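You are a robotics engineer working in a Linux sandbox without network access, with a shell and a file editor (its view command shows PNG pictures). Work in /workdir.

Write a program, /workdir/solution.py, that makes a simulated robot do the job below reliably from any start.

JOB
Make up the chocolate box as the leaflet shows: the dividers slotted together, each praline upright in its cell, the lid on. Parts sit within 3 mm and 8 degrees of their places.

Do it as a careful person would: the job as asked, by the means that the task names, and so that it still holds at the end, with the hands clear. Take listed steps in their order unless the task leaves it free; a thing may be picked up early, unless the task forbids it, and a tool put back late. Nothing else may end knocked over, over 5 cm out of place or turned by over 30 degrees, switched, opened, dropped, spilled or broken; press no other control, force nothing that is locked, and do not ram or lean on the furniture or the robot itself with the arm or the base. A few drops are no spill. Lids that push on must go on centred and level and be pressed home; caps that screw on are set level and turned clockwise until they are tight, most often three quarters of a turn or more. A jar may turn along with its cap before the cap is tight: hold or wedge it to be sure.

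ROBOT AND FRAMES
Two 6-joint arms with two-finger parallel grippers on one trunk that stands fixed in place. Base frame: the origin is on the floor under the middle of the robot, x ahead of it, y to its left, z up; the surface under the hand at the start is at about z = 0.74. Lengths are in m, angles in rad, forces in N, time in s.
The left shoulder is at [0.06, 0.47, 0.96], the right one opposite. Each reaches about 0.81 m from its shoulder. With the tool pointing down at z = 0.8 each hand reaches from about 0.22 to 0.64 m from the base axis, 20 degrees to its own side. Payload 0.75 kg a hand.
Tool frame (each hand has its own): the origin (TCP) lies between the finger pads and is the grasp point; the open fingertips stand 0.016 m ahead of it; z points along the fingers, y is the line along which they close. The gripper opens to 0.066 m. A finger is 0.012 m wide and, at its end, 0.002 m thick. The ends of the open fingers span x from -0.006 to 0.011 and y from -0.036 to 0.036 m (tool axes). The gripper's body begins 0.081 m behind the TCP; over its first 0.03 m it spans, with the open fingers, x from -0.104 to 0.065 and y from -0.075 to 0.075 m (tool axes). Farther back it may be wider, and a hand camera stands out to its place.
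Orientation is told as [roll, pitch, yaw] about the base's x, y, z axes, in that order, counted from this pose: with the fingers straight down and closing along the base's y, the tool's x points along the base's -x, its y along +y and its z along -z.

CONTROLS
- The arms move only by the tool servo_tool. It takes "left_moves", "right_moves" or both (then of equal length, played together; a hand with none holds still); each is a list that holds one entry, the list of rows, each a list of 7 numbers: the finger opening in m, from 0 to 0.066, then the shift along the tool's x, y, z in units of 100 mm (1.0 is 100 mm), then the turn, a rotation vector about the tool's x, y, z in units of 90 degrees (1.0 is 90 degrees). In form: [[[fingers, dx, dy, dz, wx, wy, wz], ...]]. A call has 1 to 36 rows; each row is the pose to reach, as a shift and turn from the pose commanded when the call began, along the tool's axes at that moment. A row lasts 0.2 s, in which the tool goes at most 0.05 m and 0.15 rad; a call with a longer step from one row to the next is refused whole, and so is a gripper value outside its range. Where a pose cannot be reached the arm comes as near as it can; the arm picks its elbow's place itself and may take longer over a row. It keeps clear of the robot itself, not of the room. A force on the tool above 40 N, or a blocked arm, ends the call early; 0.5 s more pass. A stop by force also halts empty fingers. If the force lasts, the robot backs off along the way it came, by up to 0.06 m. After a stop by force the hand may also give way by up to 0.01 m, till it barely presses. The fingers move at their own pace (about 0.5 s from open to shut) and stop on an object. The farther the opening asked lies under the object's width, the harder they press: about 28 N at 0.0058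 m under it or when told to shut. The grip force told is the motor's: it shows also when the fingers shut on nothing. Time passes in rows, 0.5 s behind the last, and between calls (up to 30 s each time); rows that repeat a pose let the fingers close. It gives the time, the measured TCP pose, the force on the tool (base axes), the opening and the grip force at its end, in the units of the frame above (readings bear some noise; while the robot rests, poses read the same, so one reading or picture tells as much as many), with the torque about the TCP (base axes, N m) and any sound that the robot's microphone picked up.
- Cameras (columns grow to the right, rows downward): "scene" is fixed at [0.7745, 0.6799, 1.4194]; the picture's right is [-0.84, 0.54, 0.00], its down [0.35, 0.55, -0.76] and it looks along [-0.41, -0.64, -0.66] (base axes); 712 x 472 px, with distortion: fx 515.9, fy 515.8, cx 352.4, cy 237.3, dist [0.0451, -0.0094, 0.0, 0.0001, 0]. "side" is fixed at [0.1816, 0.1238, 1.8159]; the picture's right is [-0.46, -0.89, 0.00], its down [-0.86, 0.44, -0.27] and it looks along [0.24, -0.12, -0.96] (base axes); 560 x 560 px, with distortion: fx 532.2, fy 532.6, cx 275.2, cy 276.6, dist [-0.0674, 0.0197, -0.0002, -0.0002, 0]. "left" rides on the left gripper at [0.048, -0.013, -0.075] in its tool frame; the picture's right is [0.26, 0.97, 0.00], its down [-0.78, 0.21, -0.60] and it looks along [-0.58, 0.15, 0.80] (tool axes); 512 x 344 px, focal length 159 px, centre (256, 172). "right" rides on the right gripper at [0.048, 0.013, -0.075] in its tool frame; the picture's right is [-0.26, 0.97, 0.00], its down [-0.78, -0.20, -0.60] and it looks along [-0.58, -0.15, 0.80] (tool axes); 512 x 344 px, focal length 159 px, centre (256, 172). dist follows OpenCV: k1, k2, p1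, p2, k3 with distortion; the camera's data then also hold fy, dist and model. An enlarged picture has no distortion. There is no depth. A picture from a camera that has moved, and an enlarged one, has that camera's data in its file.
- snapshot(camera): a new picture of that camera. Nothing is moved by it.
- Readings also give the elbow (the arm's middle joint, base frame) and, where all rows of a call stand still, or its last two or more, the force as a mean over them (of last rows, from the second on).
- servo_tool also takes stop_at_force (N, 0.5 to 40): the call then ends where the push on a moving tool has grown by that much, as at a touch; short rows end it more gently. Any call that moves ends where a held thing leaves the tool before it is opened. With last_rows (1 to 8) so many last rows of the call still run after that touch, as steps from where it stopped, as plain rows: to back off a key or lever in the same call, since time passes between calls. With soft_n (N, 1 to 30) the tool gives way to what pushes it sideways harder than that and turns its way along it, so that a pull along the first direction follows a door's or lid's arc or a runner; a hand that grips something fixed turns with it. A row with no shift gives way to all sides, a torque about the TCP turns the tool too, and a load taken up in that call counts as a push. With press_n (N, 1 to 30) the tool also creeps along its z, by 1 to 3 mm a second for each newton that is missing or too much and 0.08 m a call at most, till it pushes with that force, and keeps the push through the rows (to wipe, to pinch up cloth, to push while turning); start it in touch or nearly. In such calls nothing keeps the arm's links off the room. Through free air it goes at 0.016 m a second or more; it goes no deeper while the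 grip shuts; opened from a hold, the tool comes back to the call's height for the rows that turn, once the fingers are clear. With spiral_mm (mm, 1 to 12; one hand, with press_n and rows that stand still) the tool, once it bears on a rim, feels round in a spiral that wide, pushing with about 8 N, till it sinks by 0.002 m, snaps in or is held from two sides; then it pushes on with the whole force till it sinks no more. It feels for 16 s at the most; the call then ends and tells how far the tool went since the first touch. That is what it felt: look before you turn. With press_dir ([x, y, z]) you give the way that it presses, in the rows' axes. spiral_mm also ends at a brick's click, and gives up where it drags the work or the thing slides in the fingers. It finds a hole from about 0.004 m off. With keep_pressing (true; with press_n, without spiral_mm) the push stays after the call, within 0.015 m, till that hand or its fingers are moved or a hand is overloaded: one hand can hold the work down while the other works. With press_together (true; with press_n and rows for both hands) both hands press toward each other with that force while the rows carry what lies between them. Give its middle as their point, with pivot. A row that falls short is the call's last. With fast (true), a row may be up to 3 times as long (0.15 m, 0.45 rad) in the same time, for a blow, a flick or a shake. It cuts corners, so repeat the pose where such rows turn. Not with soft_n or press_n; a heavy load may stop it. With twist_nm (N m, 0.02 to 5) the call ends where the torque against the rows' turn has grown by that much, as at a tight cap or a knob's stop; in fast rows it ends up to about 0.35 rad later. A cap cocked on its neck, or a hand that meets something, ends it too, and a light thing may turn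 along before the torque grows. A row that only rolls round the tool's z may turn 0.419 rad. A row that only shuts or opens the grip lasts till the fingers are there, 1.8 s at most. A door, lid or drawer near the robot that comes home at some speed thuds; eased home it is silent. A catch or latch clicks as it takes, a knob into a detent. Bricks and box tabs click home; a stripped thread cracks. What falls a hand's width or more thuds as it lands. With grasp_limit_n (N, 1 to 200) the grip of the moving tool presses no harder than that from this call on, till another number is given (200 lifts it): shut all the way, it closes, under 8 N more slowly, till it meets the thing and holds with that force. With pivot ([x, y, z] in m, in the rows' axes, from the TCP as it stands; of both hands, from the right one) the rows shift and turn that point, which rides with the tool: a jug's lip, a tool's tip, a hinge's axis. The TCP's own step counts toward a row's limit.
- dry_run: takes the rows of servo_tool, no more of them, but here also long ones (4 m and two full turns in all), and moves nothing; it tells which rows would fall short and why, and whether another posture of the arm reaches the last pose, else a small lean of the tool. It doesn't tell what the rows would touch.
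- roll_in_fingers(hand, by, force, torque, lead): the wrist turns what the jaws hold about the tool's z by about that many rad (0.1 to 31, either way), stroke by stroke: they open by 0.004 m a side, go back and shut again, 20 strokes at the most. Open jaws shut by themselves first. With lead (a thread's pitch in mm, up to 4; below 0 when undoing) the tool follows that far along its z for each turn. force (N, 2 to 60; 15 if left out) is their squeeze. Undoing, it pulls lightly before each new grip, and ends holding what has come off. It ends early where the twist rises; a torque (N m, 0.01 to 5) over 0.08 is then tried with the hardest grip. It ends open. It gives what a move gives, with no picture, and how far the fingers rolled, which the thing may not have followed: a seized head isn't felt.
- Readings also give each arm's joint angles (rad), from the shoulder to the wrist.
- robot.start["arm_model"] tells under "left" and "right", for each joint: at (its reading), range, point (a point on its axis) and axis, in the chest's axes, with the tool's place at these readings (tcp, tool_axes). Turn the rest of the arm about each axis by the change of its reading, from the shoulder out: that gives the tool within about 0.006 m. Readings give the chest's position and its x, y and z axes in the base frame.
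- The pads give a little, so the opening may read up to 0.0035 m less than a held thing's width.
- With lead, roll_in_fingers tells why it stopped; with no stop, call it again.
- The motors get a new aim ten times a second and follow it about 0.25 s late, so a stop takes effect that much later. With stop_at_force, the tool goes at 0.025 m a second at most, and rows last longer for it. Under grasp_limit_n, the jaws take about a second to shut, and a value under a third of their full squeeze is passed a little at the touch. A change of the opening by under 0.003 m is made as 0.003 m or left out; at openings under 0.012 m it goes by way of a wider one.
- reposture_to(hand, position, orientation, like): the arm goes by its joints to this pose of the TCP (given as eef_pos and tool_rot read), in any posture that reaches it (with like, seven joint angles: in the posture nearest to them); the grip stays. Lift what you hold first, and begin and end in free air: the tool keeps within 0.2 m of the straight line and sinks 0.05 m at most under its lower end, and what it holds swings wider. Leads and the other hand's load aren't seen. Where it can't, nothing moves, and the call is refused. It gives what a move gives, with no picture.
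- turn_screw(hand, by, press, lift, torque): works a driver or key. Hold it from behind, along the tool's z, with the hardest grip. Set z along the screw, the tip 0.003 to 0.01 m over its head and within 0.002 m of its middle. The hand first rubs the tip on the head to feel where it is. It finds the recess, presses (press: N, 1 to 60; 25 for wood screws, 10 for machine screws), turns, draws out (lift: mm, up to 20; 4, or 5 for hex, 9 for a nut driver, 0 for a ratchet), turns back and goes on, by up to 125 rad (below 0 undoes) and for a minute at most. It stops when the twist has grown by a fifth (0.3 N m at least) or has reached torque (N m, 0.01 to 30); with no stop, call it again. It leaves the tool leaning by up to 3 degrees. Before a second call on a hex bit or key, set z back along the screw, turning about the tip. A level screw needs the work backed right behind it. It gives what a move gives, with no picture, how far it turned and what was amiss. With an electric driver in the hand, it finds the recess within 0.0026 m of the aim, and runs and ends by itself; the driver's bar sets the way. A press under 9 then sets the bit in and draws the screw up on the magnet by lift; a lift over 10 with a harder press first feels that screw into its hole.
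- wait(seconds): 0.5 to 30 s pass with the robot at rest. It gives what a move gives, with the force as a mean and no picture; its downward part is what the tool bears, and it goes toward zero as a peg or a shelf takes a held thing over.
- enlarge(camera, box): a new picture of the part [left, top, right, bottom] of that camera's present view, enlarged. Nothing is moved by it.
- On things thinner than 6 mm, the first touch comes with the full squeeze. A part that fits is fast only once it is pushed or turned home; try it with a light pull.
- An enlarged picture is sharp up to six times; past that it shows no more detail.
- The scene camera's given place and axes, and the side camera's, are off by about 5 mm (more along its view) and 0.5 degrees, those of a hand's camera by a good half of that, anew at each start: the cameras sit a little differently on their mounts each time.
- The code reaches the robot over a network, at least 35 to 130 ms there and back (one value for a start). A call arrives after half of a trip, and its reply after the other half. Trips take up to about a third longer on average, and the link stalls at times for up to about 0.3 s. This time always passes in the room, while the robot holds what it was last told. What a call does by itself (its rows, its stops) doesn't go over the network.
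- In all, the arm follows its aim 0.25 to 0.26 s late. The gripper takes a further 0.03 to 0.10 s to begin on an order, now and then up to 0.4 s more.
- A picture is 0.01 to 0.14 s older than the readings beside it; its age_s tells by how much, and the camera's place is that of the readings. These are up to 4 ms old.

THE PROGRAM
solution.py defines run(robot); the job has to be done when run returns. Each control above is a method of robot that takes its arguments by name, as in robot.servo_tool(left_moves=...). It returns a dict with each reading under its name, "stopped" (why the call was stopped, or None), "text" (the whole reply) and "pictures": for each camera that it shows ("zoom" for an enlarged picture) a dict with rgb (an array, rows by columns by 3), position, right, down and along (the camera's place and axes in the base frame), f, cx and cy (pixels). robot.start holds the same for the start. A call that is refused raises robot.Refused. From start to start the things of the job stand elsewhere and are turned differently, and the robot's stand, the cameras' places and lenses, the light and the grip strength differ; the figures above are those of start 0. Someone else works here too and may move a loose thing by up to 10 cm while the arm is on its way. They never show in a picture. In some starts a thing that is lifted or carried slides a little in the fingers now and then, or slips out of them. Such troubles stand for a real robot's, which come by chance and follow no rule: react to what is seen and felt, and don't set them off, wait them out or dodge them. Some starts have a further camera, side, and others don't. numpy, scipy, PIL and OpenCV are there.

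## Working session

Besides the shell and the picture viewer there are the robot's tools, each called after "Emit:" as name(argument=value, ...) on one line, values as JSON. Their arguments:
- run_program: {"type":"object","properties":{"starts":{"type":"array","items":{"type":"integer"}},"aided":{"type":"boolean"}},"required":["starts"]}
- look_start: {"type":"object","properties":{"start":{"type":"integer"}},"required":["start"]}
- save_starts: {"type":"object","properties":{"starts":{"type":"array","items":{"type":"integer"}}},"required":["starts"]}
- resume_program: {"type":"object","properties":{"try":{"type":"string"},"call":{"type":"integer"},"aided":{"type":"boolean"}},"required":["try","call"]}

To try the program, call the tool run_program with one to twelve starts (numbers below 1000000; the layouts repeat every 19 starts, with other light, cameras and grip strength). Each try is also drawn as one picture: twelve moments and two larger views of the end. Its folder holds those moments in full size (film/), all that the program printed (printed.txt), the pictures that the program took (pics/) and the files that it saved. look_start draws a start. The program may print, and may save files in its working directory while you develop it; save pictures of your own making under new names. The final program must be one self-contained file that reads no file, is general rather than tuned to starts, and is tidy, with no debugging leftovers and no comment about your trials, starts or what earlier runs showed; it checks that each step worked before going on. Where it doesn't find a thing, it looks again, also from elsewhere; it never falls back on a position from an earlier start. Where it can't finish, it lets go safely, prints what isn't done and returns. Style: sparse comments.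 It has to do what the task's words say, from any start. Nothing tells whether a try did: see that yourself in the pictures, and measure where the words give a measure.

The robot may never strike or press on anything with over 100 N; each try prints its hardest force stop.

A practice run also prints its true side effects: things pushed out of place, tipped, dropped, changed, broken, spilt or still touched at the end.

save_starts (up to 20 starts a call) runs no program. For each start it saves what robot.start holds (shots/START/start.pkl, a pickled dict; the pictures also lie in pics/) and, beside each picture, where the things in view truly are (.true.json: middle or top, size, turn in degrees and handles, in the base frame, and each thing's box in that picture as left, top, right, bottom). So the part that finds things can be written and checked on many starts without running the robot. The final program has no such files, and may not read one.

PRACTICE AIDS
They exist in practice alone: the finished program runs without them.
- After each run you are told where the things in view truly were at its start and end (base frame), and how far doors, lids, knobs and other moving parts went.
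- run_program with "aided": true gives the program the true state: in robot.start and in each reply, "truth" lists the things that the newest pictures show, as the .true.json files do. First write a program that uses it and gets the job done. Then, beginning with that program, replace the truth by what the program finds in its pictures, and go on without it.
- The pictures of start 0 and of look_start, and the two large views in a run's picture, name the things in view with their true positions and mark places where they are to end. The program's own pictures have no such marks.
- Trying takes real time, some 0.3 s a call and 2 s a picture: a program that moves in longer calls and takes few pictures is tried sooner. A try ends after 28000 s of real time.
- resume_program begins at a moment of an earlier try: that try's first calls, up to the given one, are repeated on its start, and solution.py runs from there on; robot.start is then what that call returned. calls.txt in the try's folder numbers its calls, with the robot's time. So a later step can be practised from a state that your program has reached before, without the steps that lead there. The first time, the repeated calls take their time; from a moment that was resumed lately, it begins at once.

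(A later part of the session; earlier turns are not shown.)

```bash
cd /workdir && cat dev/hdr.py dev/lg.sh dev/dbg.py dev/ed.py dev/see.py; cat src/60_cell.py
```

```text
import pickle,time
np.set_printoptions(suppress=True,linewidth=200,precision=2)
LAG=[];TRIM=[];PICS=[];LOG=[]
Pose.__repr__=lambda s:'<%s %s>'%((s.p*1e3).round(1),np.degrees(turn_of(s.R)).round(1))
def log(*a):
    LOG.append(' '.join(str(round(x,3)) if isinstance(x,float) else str(x) for x in a))
    try: open('log.txt','a').write(LOG[-1]+'\n')
    except Exception: pass
def _name(s):
    s=list(s)
    return [k for k,v in globals().items() if k.isupper() and (isinstance(v,list) or hasattr(v,'parts')) and k not in('PICS','LOG') and len(list(v))>1 and list(v)[0] is s[0]][:1]
def keep(view,items=(),fits=()):
    PICS[view.n].setdefault('drawn',[]).append(dict(pose=(view.pose.p,view.pose.R),items=[(_name(s),p.p,p.R) for s,p in items],marks=[e for f in fits for v,P,e,n in getattr(f,'marks',[]) if v is view]))
def dump(c,**kw):
    pickle.dump(dict(pics=PICS,lag=LAG,log=LOG,cal=[(a.offsets,a.mount.p,a.mount.R) for a in c.arms],box=c.box and (c.box.p,c.box.R),**kw),open('z.pkl','wb'))
CENTRED=1.2e-3
def _truth(table):
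    try: return table.robot.snapshot(camera='scene').get('truth') if 'truth' in table.robot.start else None
    except Exception: return None
def true_miss(table,colour,place):
    T=_truth(table)
    if not T: return ''
    b=[t for t in T if t['name']=='chocolate box']
    if not b: return 'nobox'
    B=turned_like(flat(*b[0]['centre'][:2],TABLE,b[0]['yaw']*DEG),table.box); B=flat(*B.p,table.box.yaw)
    P=[(B.inv@np.array(t['centre'])-place.p,t['tilt']) for t in T if 'praline' in t['name']]
    p=min(P,key=lambda p:norm(p[0][:2]),default=None)
    S=[round(wrap(t['yaw']-b[0]['yaw']-90,180)) for t in T if 'short' in t['name'] and norm(np.array(t['centre'])-b[0]['centre'])<.06]
    return 'TRUE',p and ((p[0][:2]*1e3).round(1).tolist(),p[1]),S
def true_lid(table):
    return [(t['centre'],t['yaw'],t['tilt']) for t in _truth(table) or [] if t['name'] in('chocolate box','chocolate box lid')]
#!/bin/bash
# lg.sh RUN [from-pattern]
sed -n "/${2:-STEP finding the parts}/,\$p" /workdir/runs/$1/log.txt | grep -v "^cal\|misfit\|^tips\|File \|~~\|\^\^" | cut -c1-${W:-190}
import sys,glob,pickle,time,json
sys.path[:0]=['/workdir','/workdir/dev']
LAG=[];TRIM=[];PICS=[]
def log(*a): print(*a)
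for _f in sorted(glob.glob('/workdir/src/*.py')): exec(compile(open(_f).read(),_f,'exec'))
from mont import mont
from truth import truth
np.set_printoptions(suppress=True,linewidth=200,precision=2)
Pose.__repr__=lambda s:'<%s %s>'%((s.p*1e3).round(1),np.degrees(turn_of(s.R)).round(1))
def draw(view,items=(),fits=(),k=2,hidden=True):
    im=view.rgb.astype(np.uint8)[...,::-1].copy()
    if hidden: im[view.hidden>0,0]=np.minimum(im[view.hidden>0,0].astype(int)+60,255)
    im=cv2.resize(im,None,fx=k,fy=k,interpolation=cv2.INTER_CUBIC)
    pt=lambda a:tuple(np.round(((a+.5)*k-.5)*16).astype(int))
    for f in fits:
        for v,P,e,n in getattr(f,'marks',[]):
            if v is view:
                for a in e: cv2.circle(im,pt(a),20,(255,0,0),-1,cv2.LINE_AA,4)
    for shape,pose in items:
        for st in set(p.stuff for p in shape):
            for a in contour(view,shape,pose,st,0.0012,[i for i in items if i[1] is not pose])[1]: cv2.circle(im,pt(a),10,(0,255,0),-1,cv2.LINE_AA,4)
    return im
def start(i): return pickle.load(open(f'/workdir/shots/{i}/start.pkl','rb'))
def load(run):
    Z=pickle.load(open(f'/workdir/runs/{run}/z.pkl','rb')); return Z
def view(Z,n):
    p=dict(Z['pics'][n]); p['rgb']=cv2.imdecode(p['rgb'],1); v=View(p); v.pose=Pose(*p['pose']); v.hidden=cv2.imdecode(p['hidden'],0); v.tag=p['tag']; v.n=n
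    v.arms=[(Pose(a[0],a[1]),a[2]) for a in p['arms']]; return v
def views(Z,tag): return [view(Z,n) for n,p in enumerate(Z['pics']) if p['tag'][0]==tag]

def keep(*a): pass
def shown(Z,n,k=1):
    v=view(Z,n); im=draw(v,k=k,hidden=False); pt=lambda a:tuple(np.round(((a+.5)*k-.5)*16).astype(int))
    for d in Z['pics'][n].get('drawn',[]):
        v.pose=Pose(*d['pose'])
        for name,p,R in d['items']:
            if name:
                S=globals()[name[0]]
                for st in set(q.stuff for q in S):
                    for a in contour(v,S,Pose(p,R),st,0.002)[1]: cv2.circle(im,pt(a),10,(0,255,0),-1,cv2.LINE_AA,4)
        for e in d['marks']:
            for a in e: cv2.circle(im,pt(a),14,(255,0,0),-1,cv2.LINE_AA,4)
    return im
def show(run,ns,cols=4,w=None,k=1,raw=False):
    Z=load(run); mont([draw(view(Z,n),k=k,hidden=False) if raw else shown(Z,n,k) for n in ns],cols,w=w,labels=ns)
import re
def sub(f,a,b):
    f='/workdir/src/'+f; s=open(f).read(); assert s.count(a)==1,(f,a,s.count(a)); open(f,'w').write(s.replace(a,b))
def func(f,name,new):
    """replace a whole function or method"""
    f='/workdir/src/'+f; L=open(f).read().split('\n')
    i=[k for k,l in enumerate(L) if re.match(r'\s*def '+name+r'\(',l) and len(l)-len(l.lstrip())<=4]; assert len(i)==1,(name,i); i=i[0]
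    ind=len(L[i])-len(L[i].lstrip()); j=i+1
    while j<len(L) and (not L[j].strip() or len(L[j])-len(L[j].lstrip())>ind): j+=1
    while not L[j-1].strip(): j-=1
    if new is None: L[i:j+(1 if ind else 2)]=[]
    else: L[i:j]=new.strip('\n').split('\n')
    open(f,'w').write('\n'.join(L))
from dbg import *
a=sys.argv; ns=[n for s in a[2].split(',') for n in (range(int(s.split('-')[0]),int(s.split('-')[1])+1) if '-' in s else [int(s)])]
show(a[1],ns,int(a[3]) if len(a)>3 else 4,int(a[4]) if len(a)>4 else 480,2 if len(a)>4 and int(a[4])>600 else 1,raw=len(a)>5)
# ---------------------------------------------------------------- the robot at its table

HIGH = 0.87
CALIBRATION_VIEWS = [(0, 0, 0, 0.27), (0.5, 0, 0.8, 0.2), (0.5, 0.25, -1.0, 0.28), (0, 0.1, -1.5, 0.25),
                     (-0.5, 0, -0.8, 0.2), (-0.5, 0.25, 1.0, 0.28), (0, 0.1, 1.5, 0.2), (0, 0.35, 0, 0.22)]


def lowest(pose):
    return min((pose @ hull)[:, 2].min() for hull in HAND_HULLS + finger_hulls(WIDE))


def corners(shape, pose):
    return pose @ np.vstack([part.corners for part in shape])


def level(pose, z):
    return flat(*pose.p[:2], z, pose.yaw)


def turned_like(pose, model):
    """The one of a symmetric thing's two poses that lies nearer to the model's."""
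    return pose if pose.R[:, 0] @ model.R[:, 0] >= 0 else pose @ flat(0, 0, 0, np.pi)


class Cell:
    def __init__(self, robot):
        self.robot = robot
        self.left, self.right = self.arms = [Arm(robot, side) for side in ("left", "right")]
        self.fixed_cameras = [name for name in ("scene", "side") if name in robot.start["pictures"]]
        self.box = None

    def view_of(self, picture, arm=None):
        view = View(picture)
        if arm:
            view.q = arm.chain.joints(view.pose @ arm.given_mount.inv, arm.q)
            view.q = arm.q if view.q is None else view.q
            view.pose = arm.chain.pose(view.q + arm.offsets) @ arm.mount
        self.mask(view, arm)
        PICS.append(dict(picture,rgb=cv2.imencode('.png',picture['rgb'],[16,6])[1],pose=(view.pose.p,view.pose.R),hidden=cv2.imencode('.png',view.hidden)[1],tag=(getattr(self,'tag',''),arm and arm.side),arms=[(a.pose.p,a.pose.R,a.gap) for a in self.arms])); view.n=len(PICS)-1  #DBG
        return view

    def mask(self, view, arm):
        view.hidden[:] = 0
        for each in self.arms:
            hulls = [view.pose @ arm.mount.inv @ hull for hull in finger_hulls(arm.gap)] if each is arm else each.hulls()
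            for hull in hulls:
                if view.depth(hull).min() > (-1 if each is arm else 0):
                    view.paint(view.hidden, hull)

    def look(self, arm):
        return self.view_of(self.robot.snapshot(camera=arm.side)["pictures"][arm.side], arm)

    def look_fixed(self):
        return [self.view_of(self.robot.snapshot(camera=name)["pictures"][name]) for name in self.fixed_cameras]

    def zoom(self, arm, points, margin=8 * MM):
        lens = arm.lens
        lens.pose = arm.camera
        depth = np.maximum(lens.depth(points), 0.04)[:, None]
        pixels, spare = lens.project(points), margin * lens.f / depth
        low, high = np.clip((pixels - spare).min(0), 0, lens.size), np.clip((pixels + spare).max(0), 0, lens.size)
        half = lens.size / 2 * np.clip(((high - low) / lens.size).max(), 1 / 6, 1)
        middle = np.clip((low + high) / 2, half, lens.size - half)
        box = [int(round(v)) for v in (*(middle - half), *(middle + half))]
        return self.view_of(self.robot.enlarge(camera=arm.side, box=box)["pictures"]["zoom"], arm)

    def viewpoint(self, arm, target, distance, side=0.0, slant=0.0, roll=0.0, ahead=0.15):
        """A pose from which the hand's camera sees the target, slanted further as the reach demands."""
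        spot = arm.mount.p + distance * np.array([-np.sin(ahead), 0, np.cos(ahead)])
        extra = None
        for least in np.arange(0, 1.2, 0.05):
            R = about_z(arm.bearing(target) + side) @ turn([0, -least - (extra or 0), 0]) @ pointing_down(roll)
            pose = Pose(target - R @ spot, R)
            if arm.can(pose, 0.57):
                if extra is None and slant:
                    extra = slant - 0.05
                    continue
                return pose if lowest(pose) > TABLE + 0.065 else None
        return None

    def travel(self, arm, goal, **options):
        """Up, across and down, clear of everything on the table."""
        reach = 0.015 if min(lowest(goal), lowest(arm.pose)) < TABLE + 0.055 else 0.1
        if norm((goal.p - arm.pose.p)[:2]) < reach and norm(turn_of(goal.R @ arm.pose.R.T)) < 0.15:
            return arm.line(goal, **options)
        self.rise(arm)
        arm.swing(goal + UP * max(0, HIGH - 0.05 - lowest(goal)))
        if lowest(goal) < HIGH - 0.05:
            arm.line(goal, **options)

    def rise(self, arm):
        missing = HIGH - 0.05 - lowest(arm.pose)
        if missing > 5 * MM:
            arm.line(arm.pose + UP * missing)

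    def park(self, arm):
        self.travel(arm, Pose(arm.chain.shoulder + [0.25, 0, 0.02], pointing_down(0)))

    def calibrate(self):
        """Finds the box, and from several views of it the joints' offsets and the cameras' mounts."""
        for arm in self.arms:
            self.park(arm)
        candidates = box_candidates(self.look_fixed())
        for attempt in range(6):
            if not candidates:
                candidates = box_candidates(self.survey())
            if candidates:
                self.box, sightings = candidates.pop(0), []
                if all(self.calibrate_arm(arm, sightings) for arm in self.arms):
                    return
                candidates = [] if len(sightings) > 2 else candidates
        raise Trouble("the box is not found")

    def calibrate_arm(self, arm, sightings):
        tips, before = [], len(sightings)
        for number, (side, slant, roll, distance) in enumerate(CALIBRATION_VIEWS):
            pose = self.viewpoint(arm, self.box.p + UP * RIM / 2, distance, side, slant, roll)
            if pose is None:
                continue
            self.travel(arm, pose)
            if len(tips) < 3:
                tips.append(self.zoom(arm, corners(fingertips(arm.gap), arm.pose + arm.pose.R[:, 2] * 0.008), 0))
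                self.find_fingertips(arm, tips)
            view = self.look(arm)
            guesses = [self.box] if len(sightings) > before else [c for c in box_candidates([view]) if norm(c.p - self.box.p) < 0.13]
            fits = [Fit([view], BOX, turned_like(guess, self.box), [RED], FREE, (20, 12, 6, 3), 4 * MM) for guess in guesses]
            fit = max(fits, key=lambda f: f.share, default=None)
            log('cal',arm.side,number,view.n,fit and (fit.pose,round(fit.share,2)))  #DBG
            if fit and fit.share > 0.5:
                view = self.zoom(arm, corners(BOX, fit.pose))
                fit = Fit([view], BOX, fit.pose, [RED], FREE, (4, 2, 1))
                log('   ',view.n,fit.pose,round(fit.share,2),fit.count)  #DBG
                if fit.share > 0.7 and fit.count > 150:
                    spread = np.linalg.inv(fit.info + 1e-3 * np.eye(6)) + np.diag([0.4 * MM] * 3 + [0.08 * DEG] * 3) ** 2
                    sightings.append((arm, view.q, view.pose.inv @ fit.pose, np.linalg.cholesky(np.linalg.inv(spread)).T))
                    misfit = self.adjust(sightings)
                    log('    misfit',misfit.round(1))  #DBG
            if number >= 2 and len(sightings) == before:
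                break
        self.park(arm)
        return len(sightings) - before >= 5 and (misfit[before:] < 2.5).sum() >= 5

    def find_fingertips(self, arm, views):
        for view in views:
            view.pose = arm.given_mount
            view.hidden[:] = 1
            for s in (-1, 1):
                view.paint(view.hidden, np.array(cuboid((-14, 18), (s * (arm.gap * 500 - 8), s * (arm.gap * 500 + 12)), (3, 24))) * MM, 0)
        fit = Fit(views, fingertips(arm.gap), Pose(), [DARK], [4 * MM] * 3 + [1e-4] * 3, (5, 3, 1.5, 1), 0.7 * MM)
        log('tips',fit.pose,round(fit.share,2))  #DBG
        arm.mount_guess = (fit.pose.inv @ arm.given_mount, 0.4 * MM) if fit.share > 0.6 else (arm.given_mount, 3 * MM)

    def adjust(self, sightings):
        arms = [arm for arm in self.arms if any(s[0] is arm for s in sightings)]
        scale = np.concatenate([[3 * DEG] * 6 + [arm.mount_guess[1]] * 3 + [0.3 * DEG] * 3 for arm in arms] + [[0.1, 0.1, 0.5]])
        guess = self.box

        def misses(x):
            values = x * scale
            for arm, own in zip(arms, values[:-3].reshape(-1, 12)):
                arm.offsets, arm.mount = own[:6], moved(own[6:]) @ arm.mount_guess[0]
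            self.box = flat(*(guess.p[:2] + values[-3:-1]), TABLE, guess.yaw + values[-1])
            return np.concatenate([weight @ ((arm.chain.pose(q + arm.offsets) @ arm.mount @ seen).inv @ self.box).vector
                                   for arm, q, seen, weight in sightings] + [x])

        x = least_squares(misses, np.zeros(len(scale)), loss="soft_l1", f_scale=2, diff_step=None, ftol=1e-4).x
        return np.sqrt((misses(x)[:-len(x)].reshape(-1, 6) ** 2).mean(1))

    def survey(self, arms=None):
        views = []
        for arm in arms or self.arms:
            for x, y in ((0.3, 0.52), (0.5, 0.52), (0.54, 0.28), (0.4, 0.36), (0.26, 0.33), (0.27, 0.17), (0.34, 0.04), (0.52, 0.05)):
                pose = self.viewpoint(arm, np.array([x, y * arm.outward, TABLE]), 0.3)
                if pose:
                    self.travel(arm, pose)
                    views.append(self.look(arm))
            self.park(arm)
        return views
```

```bash
cd /workdir && cat src/70_table.py src/75_dividers.py
```

```text
# ---------------------------------------------------------------- what stands where; the box

TIP = 16 * MM
PAD = np.array([2.5 * MM, 0, TIP])
RESTING = (0.02, 0.02, 6 * MM, 5 * DEG, 5 * DEG, 0.2)
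LEVEL = (0.02, 0.02, 0.7 * MM, 0.3 * DEG, 0.3 * DEG, 0.2)


def pinch(x, y, z, yaw, lean=0.0):
    """Tool pose with the fingertips at this point."""
    return Pose([x, y, z], pointing_down(yaw, lean)) @ Pose([0, 0, -TIP])


def apart(a, b):
    """Distance and angle between two poses of a thing whose ends are alike."""
    change = (b.inv @ turned_like(a, b)).vector
    return norm(change[:3]), norm(change[3:])


def both_ways(pose):
    return [pose, pose @ flat(0, 0, 0, np.pi)]


class Table(Cell):
    def __init__(self, robot):
        super().__init__(robot)
        self.lid, self.dividers, self.sweets, self.packed = None, {LONG: [], SHORT: []}, [], []
        self.relief = None

    # ------------------------------------------------------------ finding

    def searches(self, arm, near):
        """Sets of pictures of a growing area."""
        views = []
        for side, slant in ((0, 0), (0.6, 0.3), (-0.6, 0.3)):
            pose = self.viewpoint(arm, near, 0.3, side, slant)
            if pose:
                self.travel(arm, pose)
                views.append(self.look(arm))
                yield views
        for each in self.arms:
            self.park(each)
        yield self.survey()

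    def close_up(self, arm, shape, guess, stuffs, sigma, reach=(6, 3, 1.5, 1), others=()):
        view = self.zoom(arm, corners(shape, guess))
        fit = Fit([view], shape, guess, stuffs, sigma, reach, others=others)
        log('close',arm.side,view.n,fit.pose,round(fit.share,2),fit.count); keep(view,[(shape,fit.pose)],[fit])  #DBG
        return fit

    def clear_ground(self, *spared):
        things = [(self.box, 163, 83), (self.lid, 168, 88)]
        things += [(pose, kind.length, 20) for kind, poses in self.dividers.items() for pose in poses]
        clear = (self.front > 0) & (GRID[..., 0] < 0.72) & ~self.leaflet
        for pose, length, width in things:
            if pose is not None and not any(pose is other for other in spared):
                clear &= ~footprint(pose, length + 20, width + 24)
        return clear

    def chart(self, spared=None):
        """Notes how high things stand on the table, but for the praline at spared."""
        heights = np.where(self.mats, BOARD, TABLE) + np.minimum(np.cumsum(self.leaflet, 0) * CELL * 2.2, 0.2)
        heights[~self.clear_ground(self.box) & (self.front > 0) & (GRID[..., 0] < 0.72) & ~self.leaflet] = BOARD + 0.04
        heights[footprint(self.box, 169, 89)] = TABLE + RIM
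        for point in self.sweets:
            if spared is None or norm(point - spared) > 0.012:
                heights[np.linalg.norm(GRID - point[:2], axis=-1) < 0.016] = point[2] + 0.013
        self.relief = heights.astype(np.float32)

    def clearance(self, tool, gap):
        points = tool @ np.vstack([finger_points(gap), HAND_POINTS])
        at = np.clip(np.round((points[:, :2] - GRID[0, 0]) / CELL).astype(int), 0, np.array(GRID.shape[:2]) - 1)
        return (points[:, 2] - self.relief[at[:, 0], at[:, 1]]).min()

    def open_ground(self, arm):
        """Points on level ground with room round them, the handiest first."""
        ground = self.relief
        uneven = (cv2.morphologyEx(ground, cv2.MORPH_GRADIENT, np.ones((3, 3))) > 0) | (ground > BOARD + MM) | (self.front < 0.02)
        room = cv2.distanceTransform((~uneven).astype(np.uint8), cv2.DIST_L2, 3) * CELL
        value = np.minimum(room, 0.07) - 2 * (np.linalg.norm(GRID - arm.chain.shoulder[:2], axis=-1) - 0.43) ** 2
        value -= 0.02 * np.abs(GRID[..., 1] - 0.25 * arm.outward) + (room < 0.02)
        for _ in range(6):
            at = np.unravel_index(value.argmax(), value.shape)
            value[np.linalg.norm(GRID - GRID[at], axis=-1) < 0.05] = -9
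            yield np.r_[GRID[at], ground[at]]

    def let_go(self, arm):
        """Sets down what the hand still holds, and parks it."""
        if arm.opening == 0 and arm.gap > 0.3 * MM:
            self.chart()
            point = next(self.open_ground(arm))
            self.travel(arm, pinch(*point + UP * 0.017, arm.bearing(point)))
            arm.grip(0.04)
        self.rise(arm)
        arm.opening = WIDE
        self.park(arm)

    def find_box(self, arm):
        for views in self.searches(arm, self.box.p):
            for guess in [self.box] + box_candidates(views, bool(self.packed)):
                fit = Fit(views, BOX, turned_like(guess, self.box), [RED], FREE, (8, 4, 2), 4 * MM, self.contents(guess))
                if fit.share > 0.55 and not (self.lid and norm(fit.pose.p - self.lid.p) < 0.06):
                    self.box = level(fit.pose, fit.pose.p[2])
                    pose = self.viewpoint(arm, self.box.p + UP * RIM / 2, 0.22)
                    self.travel(arm, pose or arm.pose)
                    fit = self.close_up(arm, BOX, self.box, [RED], FREE, others=self.contents(self.box))
                    if fit.share > 0.6:
                        self.box = fit.pose
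                        return
        raise Trouble("the box is not found")

    def contents(self, box):
        return [(shape, box @ place) for shape, place in self.packed]

    def lid_in(self, views):
        guesses = [guess + UP * rise for guess in lid_candidates(views) if self.packed or norm(guess.p - self.box.p) > 0.06
                   for rise in ((0,) if norm(guess.p - self.box.p) > 0.1 else (0, 0.012, 0.024))]
        fits = [Fit(views, LID, guess, [RED], RESTING, (8, 5, 3, 2), 4 * MM) for guess in guesses]
        return max((fit for fit in fits if fit.share > 0.35), key=lambda fit: fit.count).pose if any(fit.share > 0.35 for fit in fits) else None

    def find_dividers(self, views, kind):
        self.dividers[kind] = []
        clear = self.clear_ground(self.lid) & (np.linalg.norm(GRID - self.left.chain.shoulder[:2], axis=-1) < 0.66)
        if self.lid:
            clear &= ~footprint(self.lid, 184, 60)
        guesses = divider_candidates(views, kind.length, clear)[:1 if kind is LONG else 3]
        self.dividers[kind] = [Fit(views, kind, guess, [SHINE], STANDING, (3, 2), 3 * MM).pose for guess in guesses]

    def take_stock(self):
        views = self.survey()
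        own = [view for view in views if view.pose.p[1] > -0.05]
        self.front = table_front(views)
        self.mats, self.leaflet = ground_marks(views)
        self.mats &= ~footprint(self.box, 185, 105)
        self.lid = self.lid_in(own)
        self.find_dividers(own, LONG)
        self.find_dividers(own, SHORT)
        self.sweets = praline_candidates(views, self.clear_ground())
        log('stock',.16-self.front[0,340],self.lid,list(self.dividers.values()),np.array(self.sweets)[:,:2].round(3).tolist())  #DBG

    # ------------------------------------------------------------ the box

    def standing_things(self):
        taken = ~self.clear_ground(self.box)
        for sweet in self.sweets[:9]:
            taken |= np.linalg.norm(GRID - sweet[:2], axis=-1) < 0.022
        return taken

    def work_spot(self):
        """A place on the bare table where both hands reach all of the box."""
        taken = (self.standing_things() | self.mats | (self.front < 4 * MM)).astype(np.float32)
        left, right = (arm.chain.shoulder[:2] for arm in self.arms)
        facing = np.arctan2(GRID[..., 1] - left[1], GRID[..., 0] - left[0])

        def score(mean):
            R = about_z(mean.yaw)[:2, :2]
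            to_left = np.max([np.linalg.norm(GRID + R @ [x, 0] - left, axis=-1) for x in (-0.04, 0.04)], 0)
            to_right = np.max([np.linalg.norm(GRID + R @ c - right, axis=-1) for c in np.array(cuboid((-0.06, 0.06), (-0.02, 0.02), (0,)))[:, :2]], 0)
            cost = (np.maximum(to_left - 0.53, 0) / 0.03) ** 2 + (np.maximum(to_right - 0.6, 0) / 0.06) ** 2 + (wrap(mean.yaw - facing, np.pi) / 0.8) ** 2
            return 8 - cost - 3000 * mean(taken, border(163, 83, -99, 4)) - 30 * mean(taken, border(163, 83, -99, 14))

        value, spot = matches(score, TABLE, 1, 0, np.arange(0, 180, 7.5) * DEG)[0]
        log('spot',spot,value)  #DBG
        if value < -8:
            raise Trouble("there is no room for the box")
        return spot

    def bring_box(self, arm):
        for _ in range(6):
            try:
                self.find_box(arm)
                distance, angle = apart(self.box, self.spot)
                if distance < 0.012 and angle < 6 * DEG:
                    return
                self.carry_box(arm, self.spot)
            except Stopped:
                self.let_go(arm)
        raise Trouble("the box could not be brought within reach")

    def carry_box(self, arm, spot):
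        walls = [(x, y, 0) for x in range(-50, 51, 20) for y in (-40.25, 40.25)] + cuboid((-80.25, 80.25), (-10, 10), (90,))
        depth, opening = (8 * MM, 0.013) if self.packed else (14 * MM, 0.03)
        options = []
        for x, y, yaw in walls:
            for lean in np.arange(0, 0.65, 0.1):
                for back in (0, 180):
                    grip = pinch(x * MM, y * MM, RIM - depth, (yaw + back) * DEG, lean)
                    for goal in both_ways(spot) + [flat(*spot.p + [0.06, 0, 0], self.box.yaw)]:
                        stretch = max(arm.stretch(self.box @ grip), arm.stretch(goal @ grip))
                        cost = (np.hypot(x, y) / 50) ** 2 + (lean / 0.3) ** 2 + (max(stretch - 0.53, 0) / 0.03) ** 2
                        cost += abs(wrap(goal.yaw - self.box.yaw)) + 50 * (apart(goal, spot)[0] > 0.01)
                        options += [(cost, grip, goal)] if stretch < 0.58 else []
        options.sort(key=lambda option: option[0])
        for _, grip, goal in options:
            spin = wrap(goal.yaw - self.box.yaw)
            way = [flat(*(self.box.p + (goal.p - self.box.p) * k), self.box.yaw + spin * k) for k in np.linspace(0, 1, 7)]
            if all(arm.can(pose @ grip + UP * 0.03, 0.59) for pose in way):
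                break
        else:
            raise Trouble("the box is out of reach")
        taken = self.standing_things()
        lift = UP * (0.04 if any((footprint(pose, 175, 95) & taken).any() for pose in way) else 0.018)
        log('carry',grip,goal,lift)  #DBG
        arm.opening = 0.03
        self.travel(arm, self.box @ grip + UP * 0.03)
        fit = self.close_up(arm, BOX, self.box, [RED], STANDING, others=self.contents(self.box))
        arm.opening = opening
        if fit.share < 0.5:
            return
        arm.line(fit.pose @ grip + UP * 0.018, fit.pose @ grip)
        arm.trim(fit.pose @ grip, within=(1.5, 1.5, 1.5))
        arm.grip(0, grasp_limit_n=200)
        log('wall',arm.gap)  #DBG
        if 0.4 * MM < arm.gap < 4 * MM:
            arm.line(arm.pose + lift, *[pose @ grip + lift for pose in way[1:]])
            arm.line(goal @ grip + UP * MM, step=0.008)
            self.box = goal
        arm.grip(min(opening, 0.02))
        arm.line(arm.pose + UP * 0.035)
        arm.opening = WIDE

    def station(self):
        """Sets the right hand's camera beside the box."""
        for side in (0, 0.3, -0.3):
            pose = self.viewpoint(self.right, self.box.p + UP * RIM, 0.33, side, 0.45, ahead=0.45)
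            if pose:
                self.right.opening = WIDE
                return self.travel(self.right, pose) if norm(pose.p - self.right.pose.p) > 0.03 else None
        raise Trouble("there is no view of the box")

    def watch(self, things=()):
        """Both hands' views of the box and of things at it, in the left arm's frame; None if the box is gone."""
        views, poses = [], []
        points = np.vstack([corners(BOX, self.box)] + [corners(*thing) for thing in things])
        for arm in self.arms:
            view = self.zoom(arm, points)
            fit = Fit([view], BOX, level(self.box, TABLE), [RED], LEVEL, (8, 4, 2, 1), others=self.contents(self.box) + list(things))
            log('  watch',arm.side,view.n,fit.pose,round(fit.share,2),fit.count); keep(view,[(BOX,fit.pose)],[fit])  #DBG
            if fit.share < 0.45:
                return None
            views.append(view)
            poses.append(fit.pose)
        self.box = poses[0]
        views[1].pose = poses[0] @ poses[1].inv @ views[1].pose
        self.mask(views[1], self.right)
        return views

    def recover_box(self):
        """Finds the box with the right hand and sets it back, while the left one waits aside."""
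        self.park(self.left)
        self.bring_box(self.right)
        self.station()


# ---------------------------------------------------------------- dividers

LONG_PLACE = flat(0, 0, FLOOR, 0)
SHORT_PLACES = [flat(x * MM, 0, FLOOR, np.pi / 2) for x in (0, 40, -40)]
IN_HOLDER = (1 * MM, 2 * MM, 0.5 * MM, 1.5 * DEG, 0.1 * DEG, 1.5 * DEG)
IN_HAND = (4 * MM, 0.5 * MM, 4 * MM, 2 * DEG, 4 * DEG, 0.5 * DEG)
KNOWN_IN_HAND = (0.3 * MM, 0.4 * MM, 0.2 * MM, 0.3 * DEG, 0.2 * DEG, 0.4 * DEG)
IN_BOX = (0.5 * MM, 3 * MM, 3 * MM, 2 * DEG, 1 * DEG, 3 * DEG)
ENTRY = RIM - FLOOR


def shifted(pose, lengthwise=(0,), up=(0,)):
    return [pose @ Pose([x * MM, 0, z * MM]) for x in lengthwise for z in up]


class DividerStep:
    """The left hand sets one divider, watched by the right hand's camera."""

    def __init__(self, table, kind, place):
        self.table, self.arm, self.kind, self.place = table, table.left, kind, place
        self.held, self.inside, self.lost_at = None, False, None

    def run(self):
        for _ in range(12):
            try:
                if self.holds():
                    if self.enter():
                        self.seat()
                elif not self.inside:
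                    self.fetch()
                elif self.correct():
                    return self.table.packed.append((self.kind, self.place))
            except Stopped:
                self.lost_at = self.arm.pose.p
        raise Trouble("a divider could not be set")

    def grasp(self, pose):
        arm = self.arm
        tool = level(pose, pose.p[2]) @ pinch(self.kind.along, 0, DIVIDER_HEIGHT - self.kind.depth, 0)
        lean = np.clip((arm.stretch(tool) - 0.58) / 0.2, 0, 0.07)
        R = turn(np.cross(tool.p - arm.chain.shoulder, UP) / arm.stretch(tool) * lean)
        return Pose(tool @ [0, 0, TIP], R @ tool.R) @ Pose([0, 0, -TIP])

    def handy(self, pose):
        """The way round in which the hand best reaches it."""
        ways = [way for way in both_ways(pose) if self.arm.can(self.grasp(way) + UP * 0.04, 0.6)]
        if not ways:
            raise Trouble("a divider is out of reach")
        return min(ways, key=lambda way: abs(wrap(way.yaw - self.arm.bearing(way.p))))

    def pinch(self, pose):
        arm, goal = self.arm, self.grasp(pose)
        arm.opening = 0.016
        arm.line(goal + UP * 0.012, goal, step=0.006)
        arm.trim(goal, (0, 0, TIP), (0.8, 0.8, 1.2), 8)
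        self.held = Pose((arm.pose.inv @ pose).p * [1, 0, 1], goal.R.T @ level(pose, 0).R)
        arm.grip(0, grasp_limit_n=200)
        log('pinched',round(arm.gap*1e3,2),arm.pose.inv@pose)  #DBG
        return self.holds()

    def holds(self):
        return self.arm.opening == 0 and 0.2 * MM < self.arm.gap < 3.5 * MM

    def let_go(self):
        arm = self.arm
        arm.grip(0.014)
        arm.line(arm.pose + UP * 0.016, arm.pose + UP * 0.046, step=0.008)

    def fetch(self):
        table, arm, kind = self.table, self.arm, self.kind
        if self.lost_at is not None or not table.dividers[kind]:
            self.search(arm.chain.shoulder + [0.38, -0.15, 0] if self.lost_at is None else self.lost_at)
        pose = self.handy(table.dividers[kind].pop())
        self.lost_at = pose.p
        arm.opening = 0.036
        table.travel(arm, self.grasp(pose) + UP * 0.05)
        for shifts, sigma, reach in ((range(-21, 22, 7), STANDING, (8, 4, 2, 1)), ((0,), IN_HOLDER, (3, 1.5, 1))):
            view = table.zoom(arm, corners(kind, pose), (8 + max(shifts)) * MM)
            fit = Fit.best([view], [*kind, *kind.holder], shifted(pose, shifts), [SHINE, GOLD], sigma, reach)
            log('close',view.n,fit.pose,round(fit.share,2),fit.count); keep(view,[(kind,fit.pose)],[fit])  #DBG
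            if fit.share < 0.4:
                return
            pose = fit.pose
            arm.line(self.grasp(pose) + UP * 0.02, step=0.01)
        if self.pinch(pose):
            arm.line(arm.pose + UP * 0.012, step=0.006)
        else:
            self.let_go()

    def search(self, near):
        self.arm.opening = WIDE
        for views in self.table.searches(self.arm, np.r_[near[:2], TABLE]):
            self.table.find_dividers(views, self.kind)
            if self.table.dividers[self.kind]:
                return self.table.station()
        raise Trouble("a divider is not found")

    def tool(self, height, askew=0):
        return self.table.box @ self.place @ flat(0, 0, height, askew * self.kind.skew) @ self.held.inv

    def fit(self, views, guesses, sigma, reach):
        table = self.table
        others = [(BOX, table.box)] + [(kind, table.box @ place) for kind, place in table.packed if place is not self.place]
        fit = Fit.best(views, self.kind, guesses, [SHINE, GOLD], sigma, reach, others=others)
        log('  fit: hand',self.arm.pose.inv@fit.pose,'place',(table.box@self.place).inv@turned_like(fit.pose,table.box@self.place),round(fit.share,2),fit.count,self.arm.force); [keep(v,[(self.kind,fit.pose)],[fit]) for v in views]  #DBG
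        return fit

    def measure(self, sigma):
        """Measures the box and the divider in the hand; tells whether both were seen."""
        guess = self.arm.pose @ self.held
        views = self.table.watch([(self.kind, guess)])
        if not views:
            return False
        fit = self.fit(views, [guess], sigma, (4, 2, 1))
        if fit.share < 0.6 and sigma is IN_HAND:
            tilted = [guess @ moved([0, 0, 0, 0, angle * DEG, 0]) for angle in (-8, 0, 8)]
            fit = self.fit(views, [pose for each in tilted for pose in shifted(each, (-12, -6, 0, 6, 12), (0, -5))], sigma, (4, 2, 1))
        if fit.share > 0.4:
            self.held = self.arm.pose.inv @ fit.pose
        return True

    def choose_way(self):
        table, arm, best = self.table, self.arm, None
        for self.place in both_ways(self.place):
            tool = self.tool(0)
            cost = arm.stretch(tool) + 0.02 * tool.R[:, 0] @ (table.box.p - table.right.camera.p)
            if all(arm.can(self.tool(0.04, askew), 0.595) for askew in (0, 1)) and (best is None or cost < best[0]):
                best = cost, self.place
        if best is None:
            raise Trouble("the box is out of reach")
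        self.place = best[1]

    def aim(self, height, askew, within):
        """Tells whether it got there; it backs off from what it lands on."""
        arm, goal, middle = self.arm, self.tool(height, askew), self.held @ [0, 0, DIVIDER_HEIGHT / 2]
        arm.line(goal, step=0.004)
        if (arm.pose @ middle - goal @ middle)[2] > 4.5 * MM:
            log('  blocked',height,goal.inv@arm.pose,arm.force)  #DBG
            arm.line(arm.pose + UP * 0.004)
            return False
        arm.trim(goal, middle, within)
        return True

    def enter(self):
        """Lowers the divider askew between the walls and turns it straight there; tells whether it got in."""
        table, arm = self.table, self.arm
        low = 0.005 if self.kind is LONG else ENTRY - 0.003
        self.choose_way()
        table.travel(arm, self.tool(ENTRY + 0.012, 1))
        if not self.measure(IN_HAND):
            table.recover_box()
            return False
        self.inside = True
        return (self.aim(ENTRY + 0.003, 1, (1.2, 1.2, 1.5)) and self.measure(IN_HAND) and self.aim(ENTRY + 0.003, 1, (1.2, 1.2, 1.5))
                and self.aim(low, 1, (0.9, 0.9, 1)) and self.aim(low, 0, (0.8, 0.8, 1.2)))

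    def seat(self):
        """Lowers it to the floor, a short one through the slots, and lets go."""
        arm = self.arm
        above = 0.0015 if self.kind is LONG else 0.013
        for attempt in range(4):
            arm.line(self.tool(above + 0.001), step=0.004)
            self.measure(KNOWN_IN_HAND)
            if self.aim(above, 0, (0.6, 0.6, 1.2)) and self.kind is SHORT:
                arm.line(self.tool(0.001), step=0.003)
            miss = (self.table.box @ self.place).inv @ arm.pose @ self.held
            log('  seat',attempt,miss,arm.force,round(arm.gap*1e3,2))  #DBG
            if not self.holds() or miss.p[2] < 0.006:
                break
        self.let_go()

    def inspect(self):
        """Where the divider stands, from its place."""
        table, arm = self.table, self.arm
        for _ in range(3):
            above = self.grasp(self.handy(table.box @ self.place)) + UP * 0.046
            aside = table.box.R[:, 0] * 0.055 * (self.kind is SHORT)
            arm.opening = WIDE
            table.travel(arm, min(above + aside, above + -aside, key=arm.stretch))
            views = table.watch([(self.kind, table.box @ self.place)])
            if views:
                place = table.box @ self.place
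                fit = self.fit(views, shifted(place, up=(0, 5, 10)), IN_BOX, (4, 2, 1))
                return place.inv @ fit.pose if fit.share > 0.5 else None
            table.recover_box()
        raise Trouble("the box is not seen")

    def correct(self):
        """Tells whether the divider sits in its place; if it is off, sets it anew."""
        miss = self.inspect()
        if miss is None:
            raise Trouble("a divider has fallen")
        aside = max(abs((miss @ [x, 0, 0.01])[1]) for x in (-0.04, 0.04))
        log(' CHECK',self.kind.length,miss,round(aside*1e3,1))  #DBG
        if aside < (1.3 if self.kind is LONG else 2.5) * MM and miss.p[2] < 2 * MM and miss.tilt < 6 * DEG:
            return True
        pose = self.handy(self.table.box @ self.place @ miss)
        self.place = turned_like(self.place, self.table.box.inv @ pose)
        self.table.travel(self.arm, self.grasp(pose) + UP * 0.03)
        if self.pinch(pose):
            self.seat()
        else:
            self.let_go()
        return False
```

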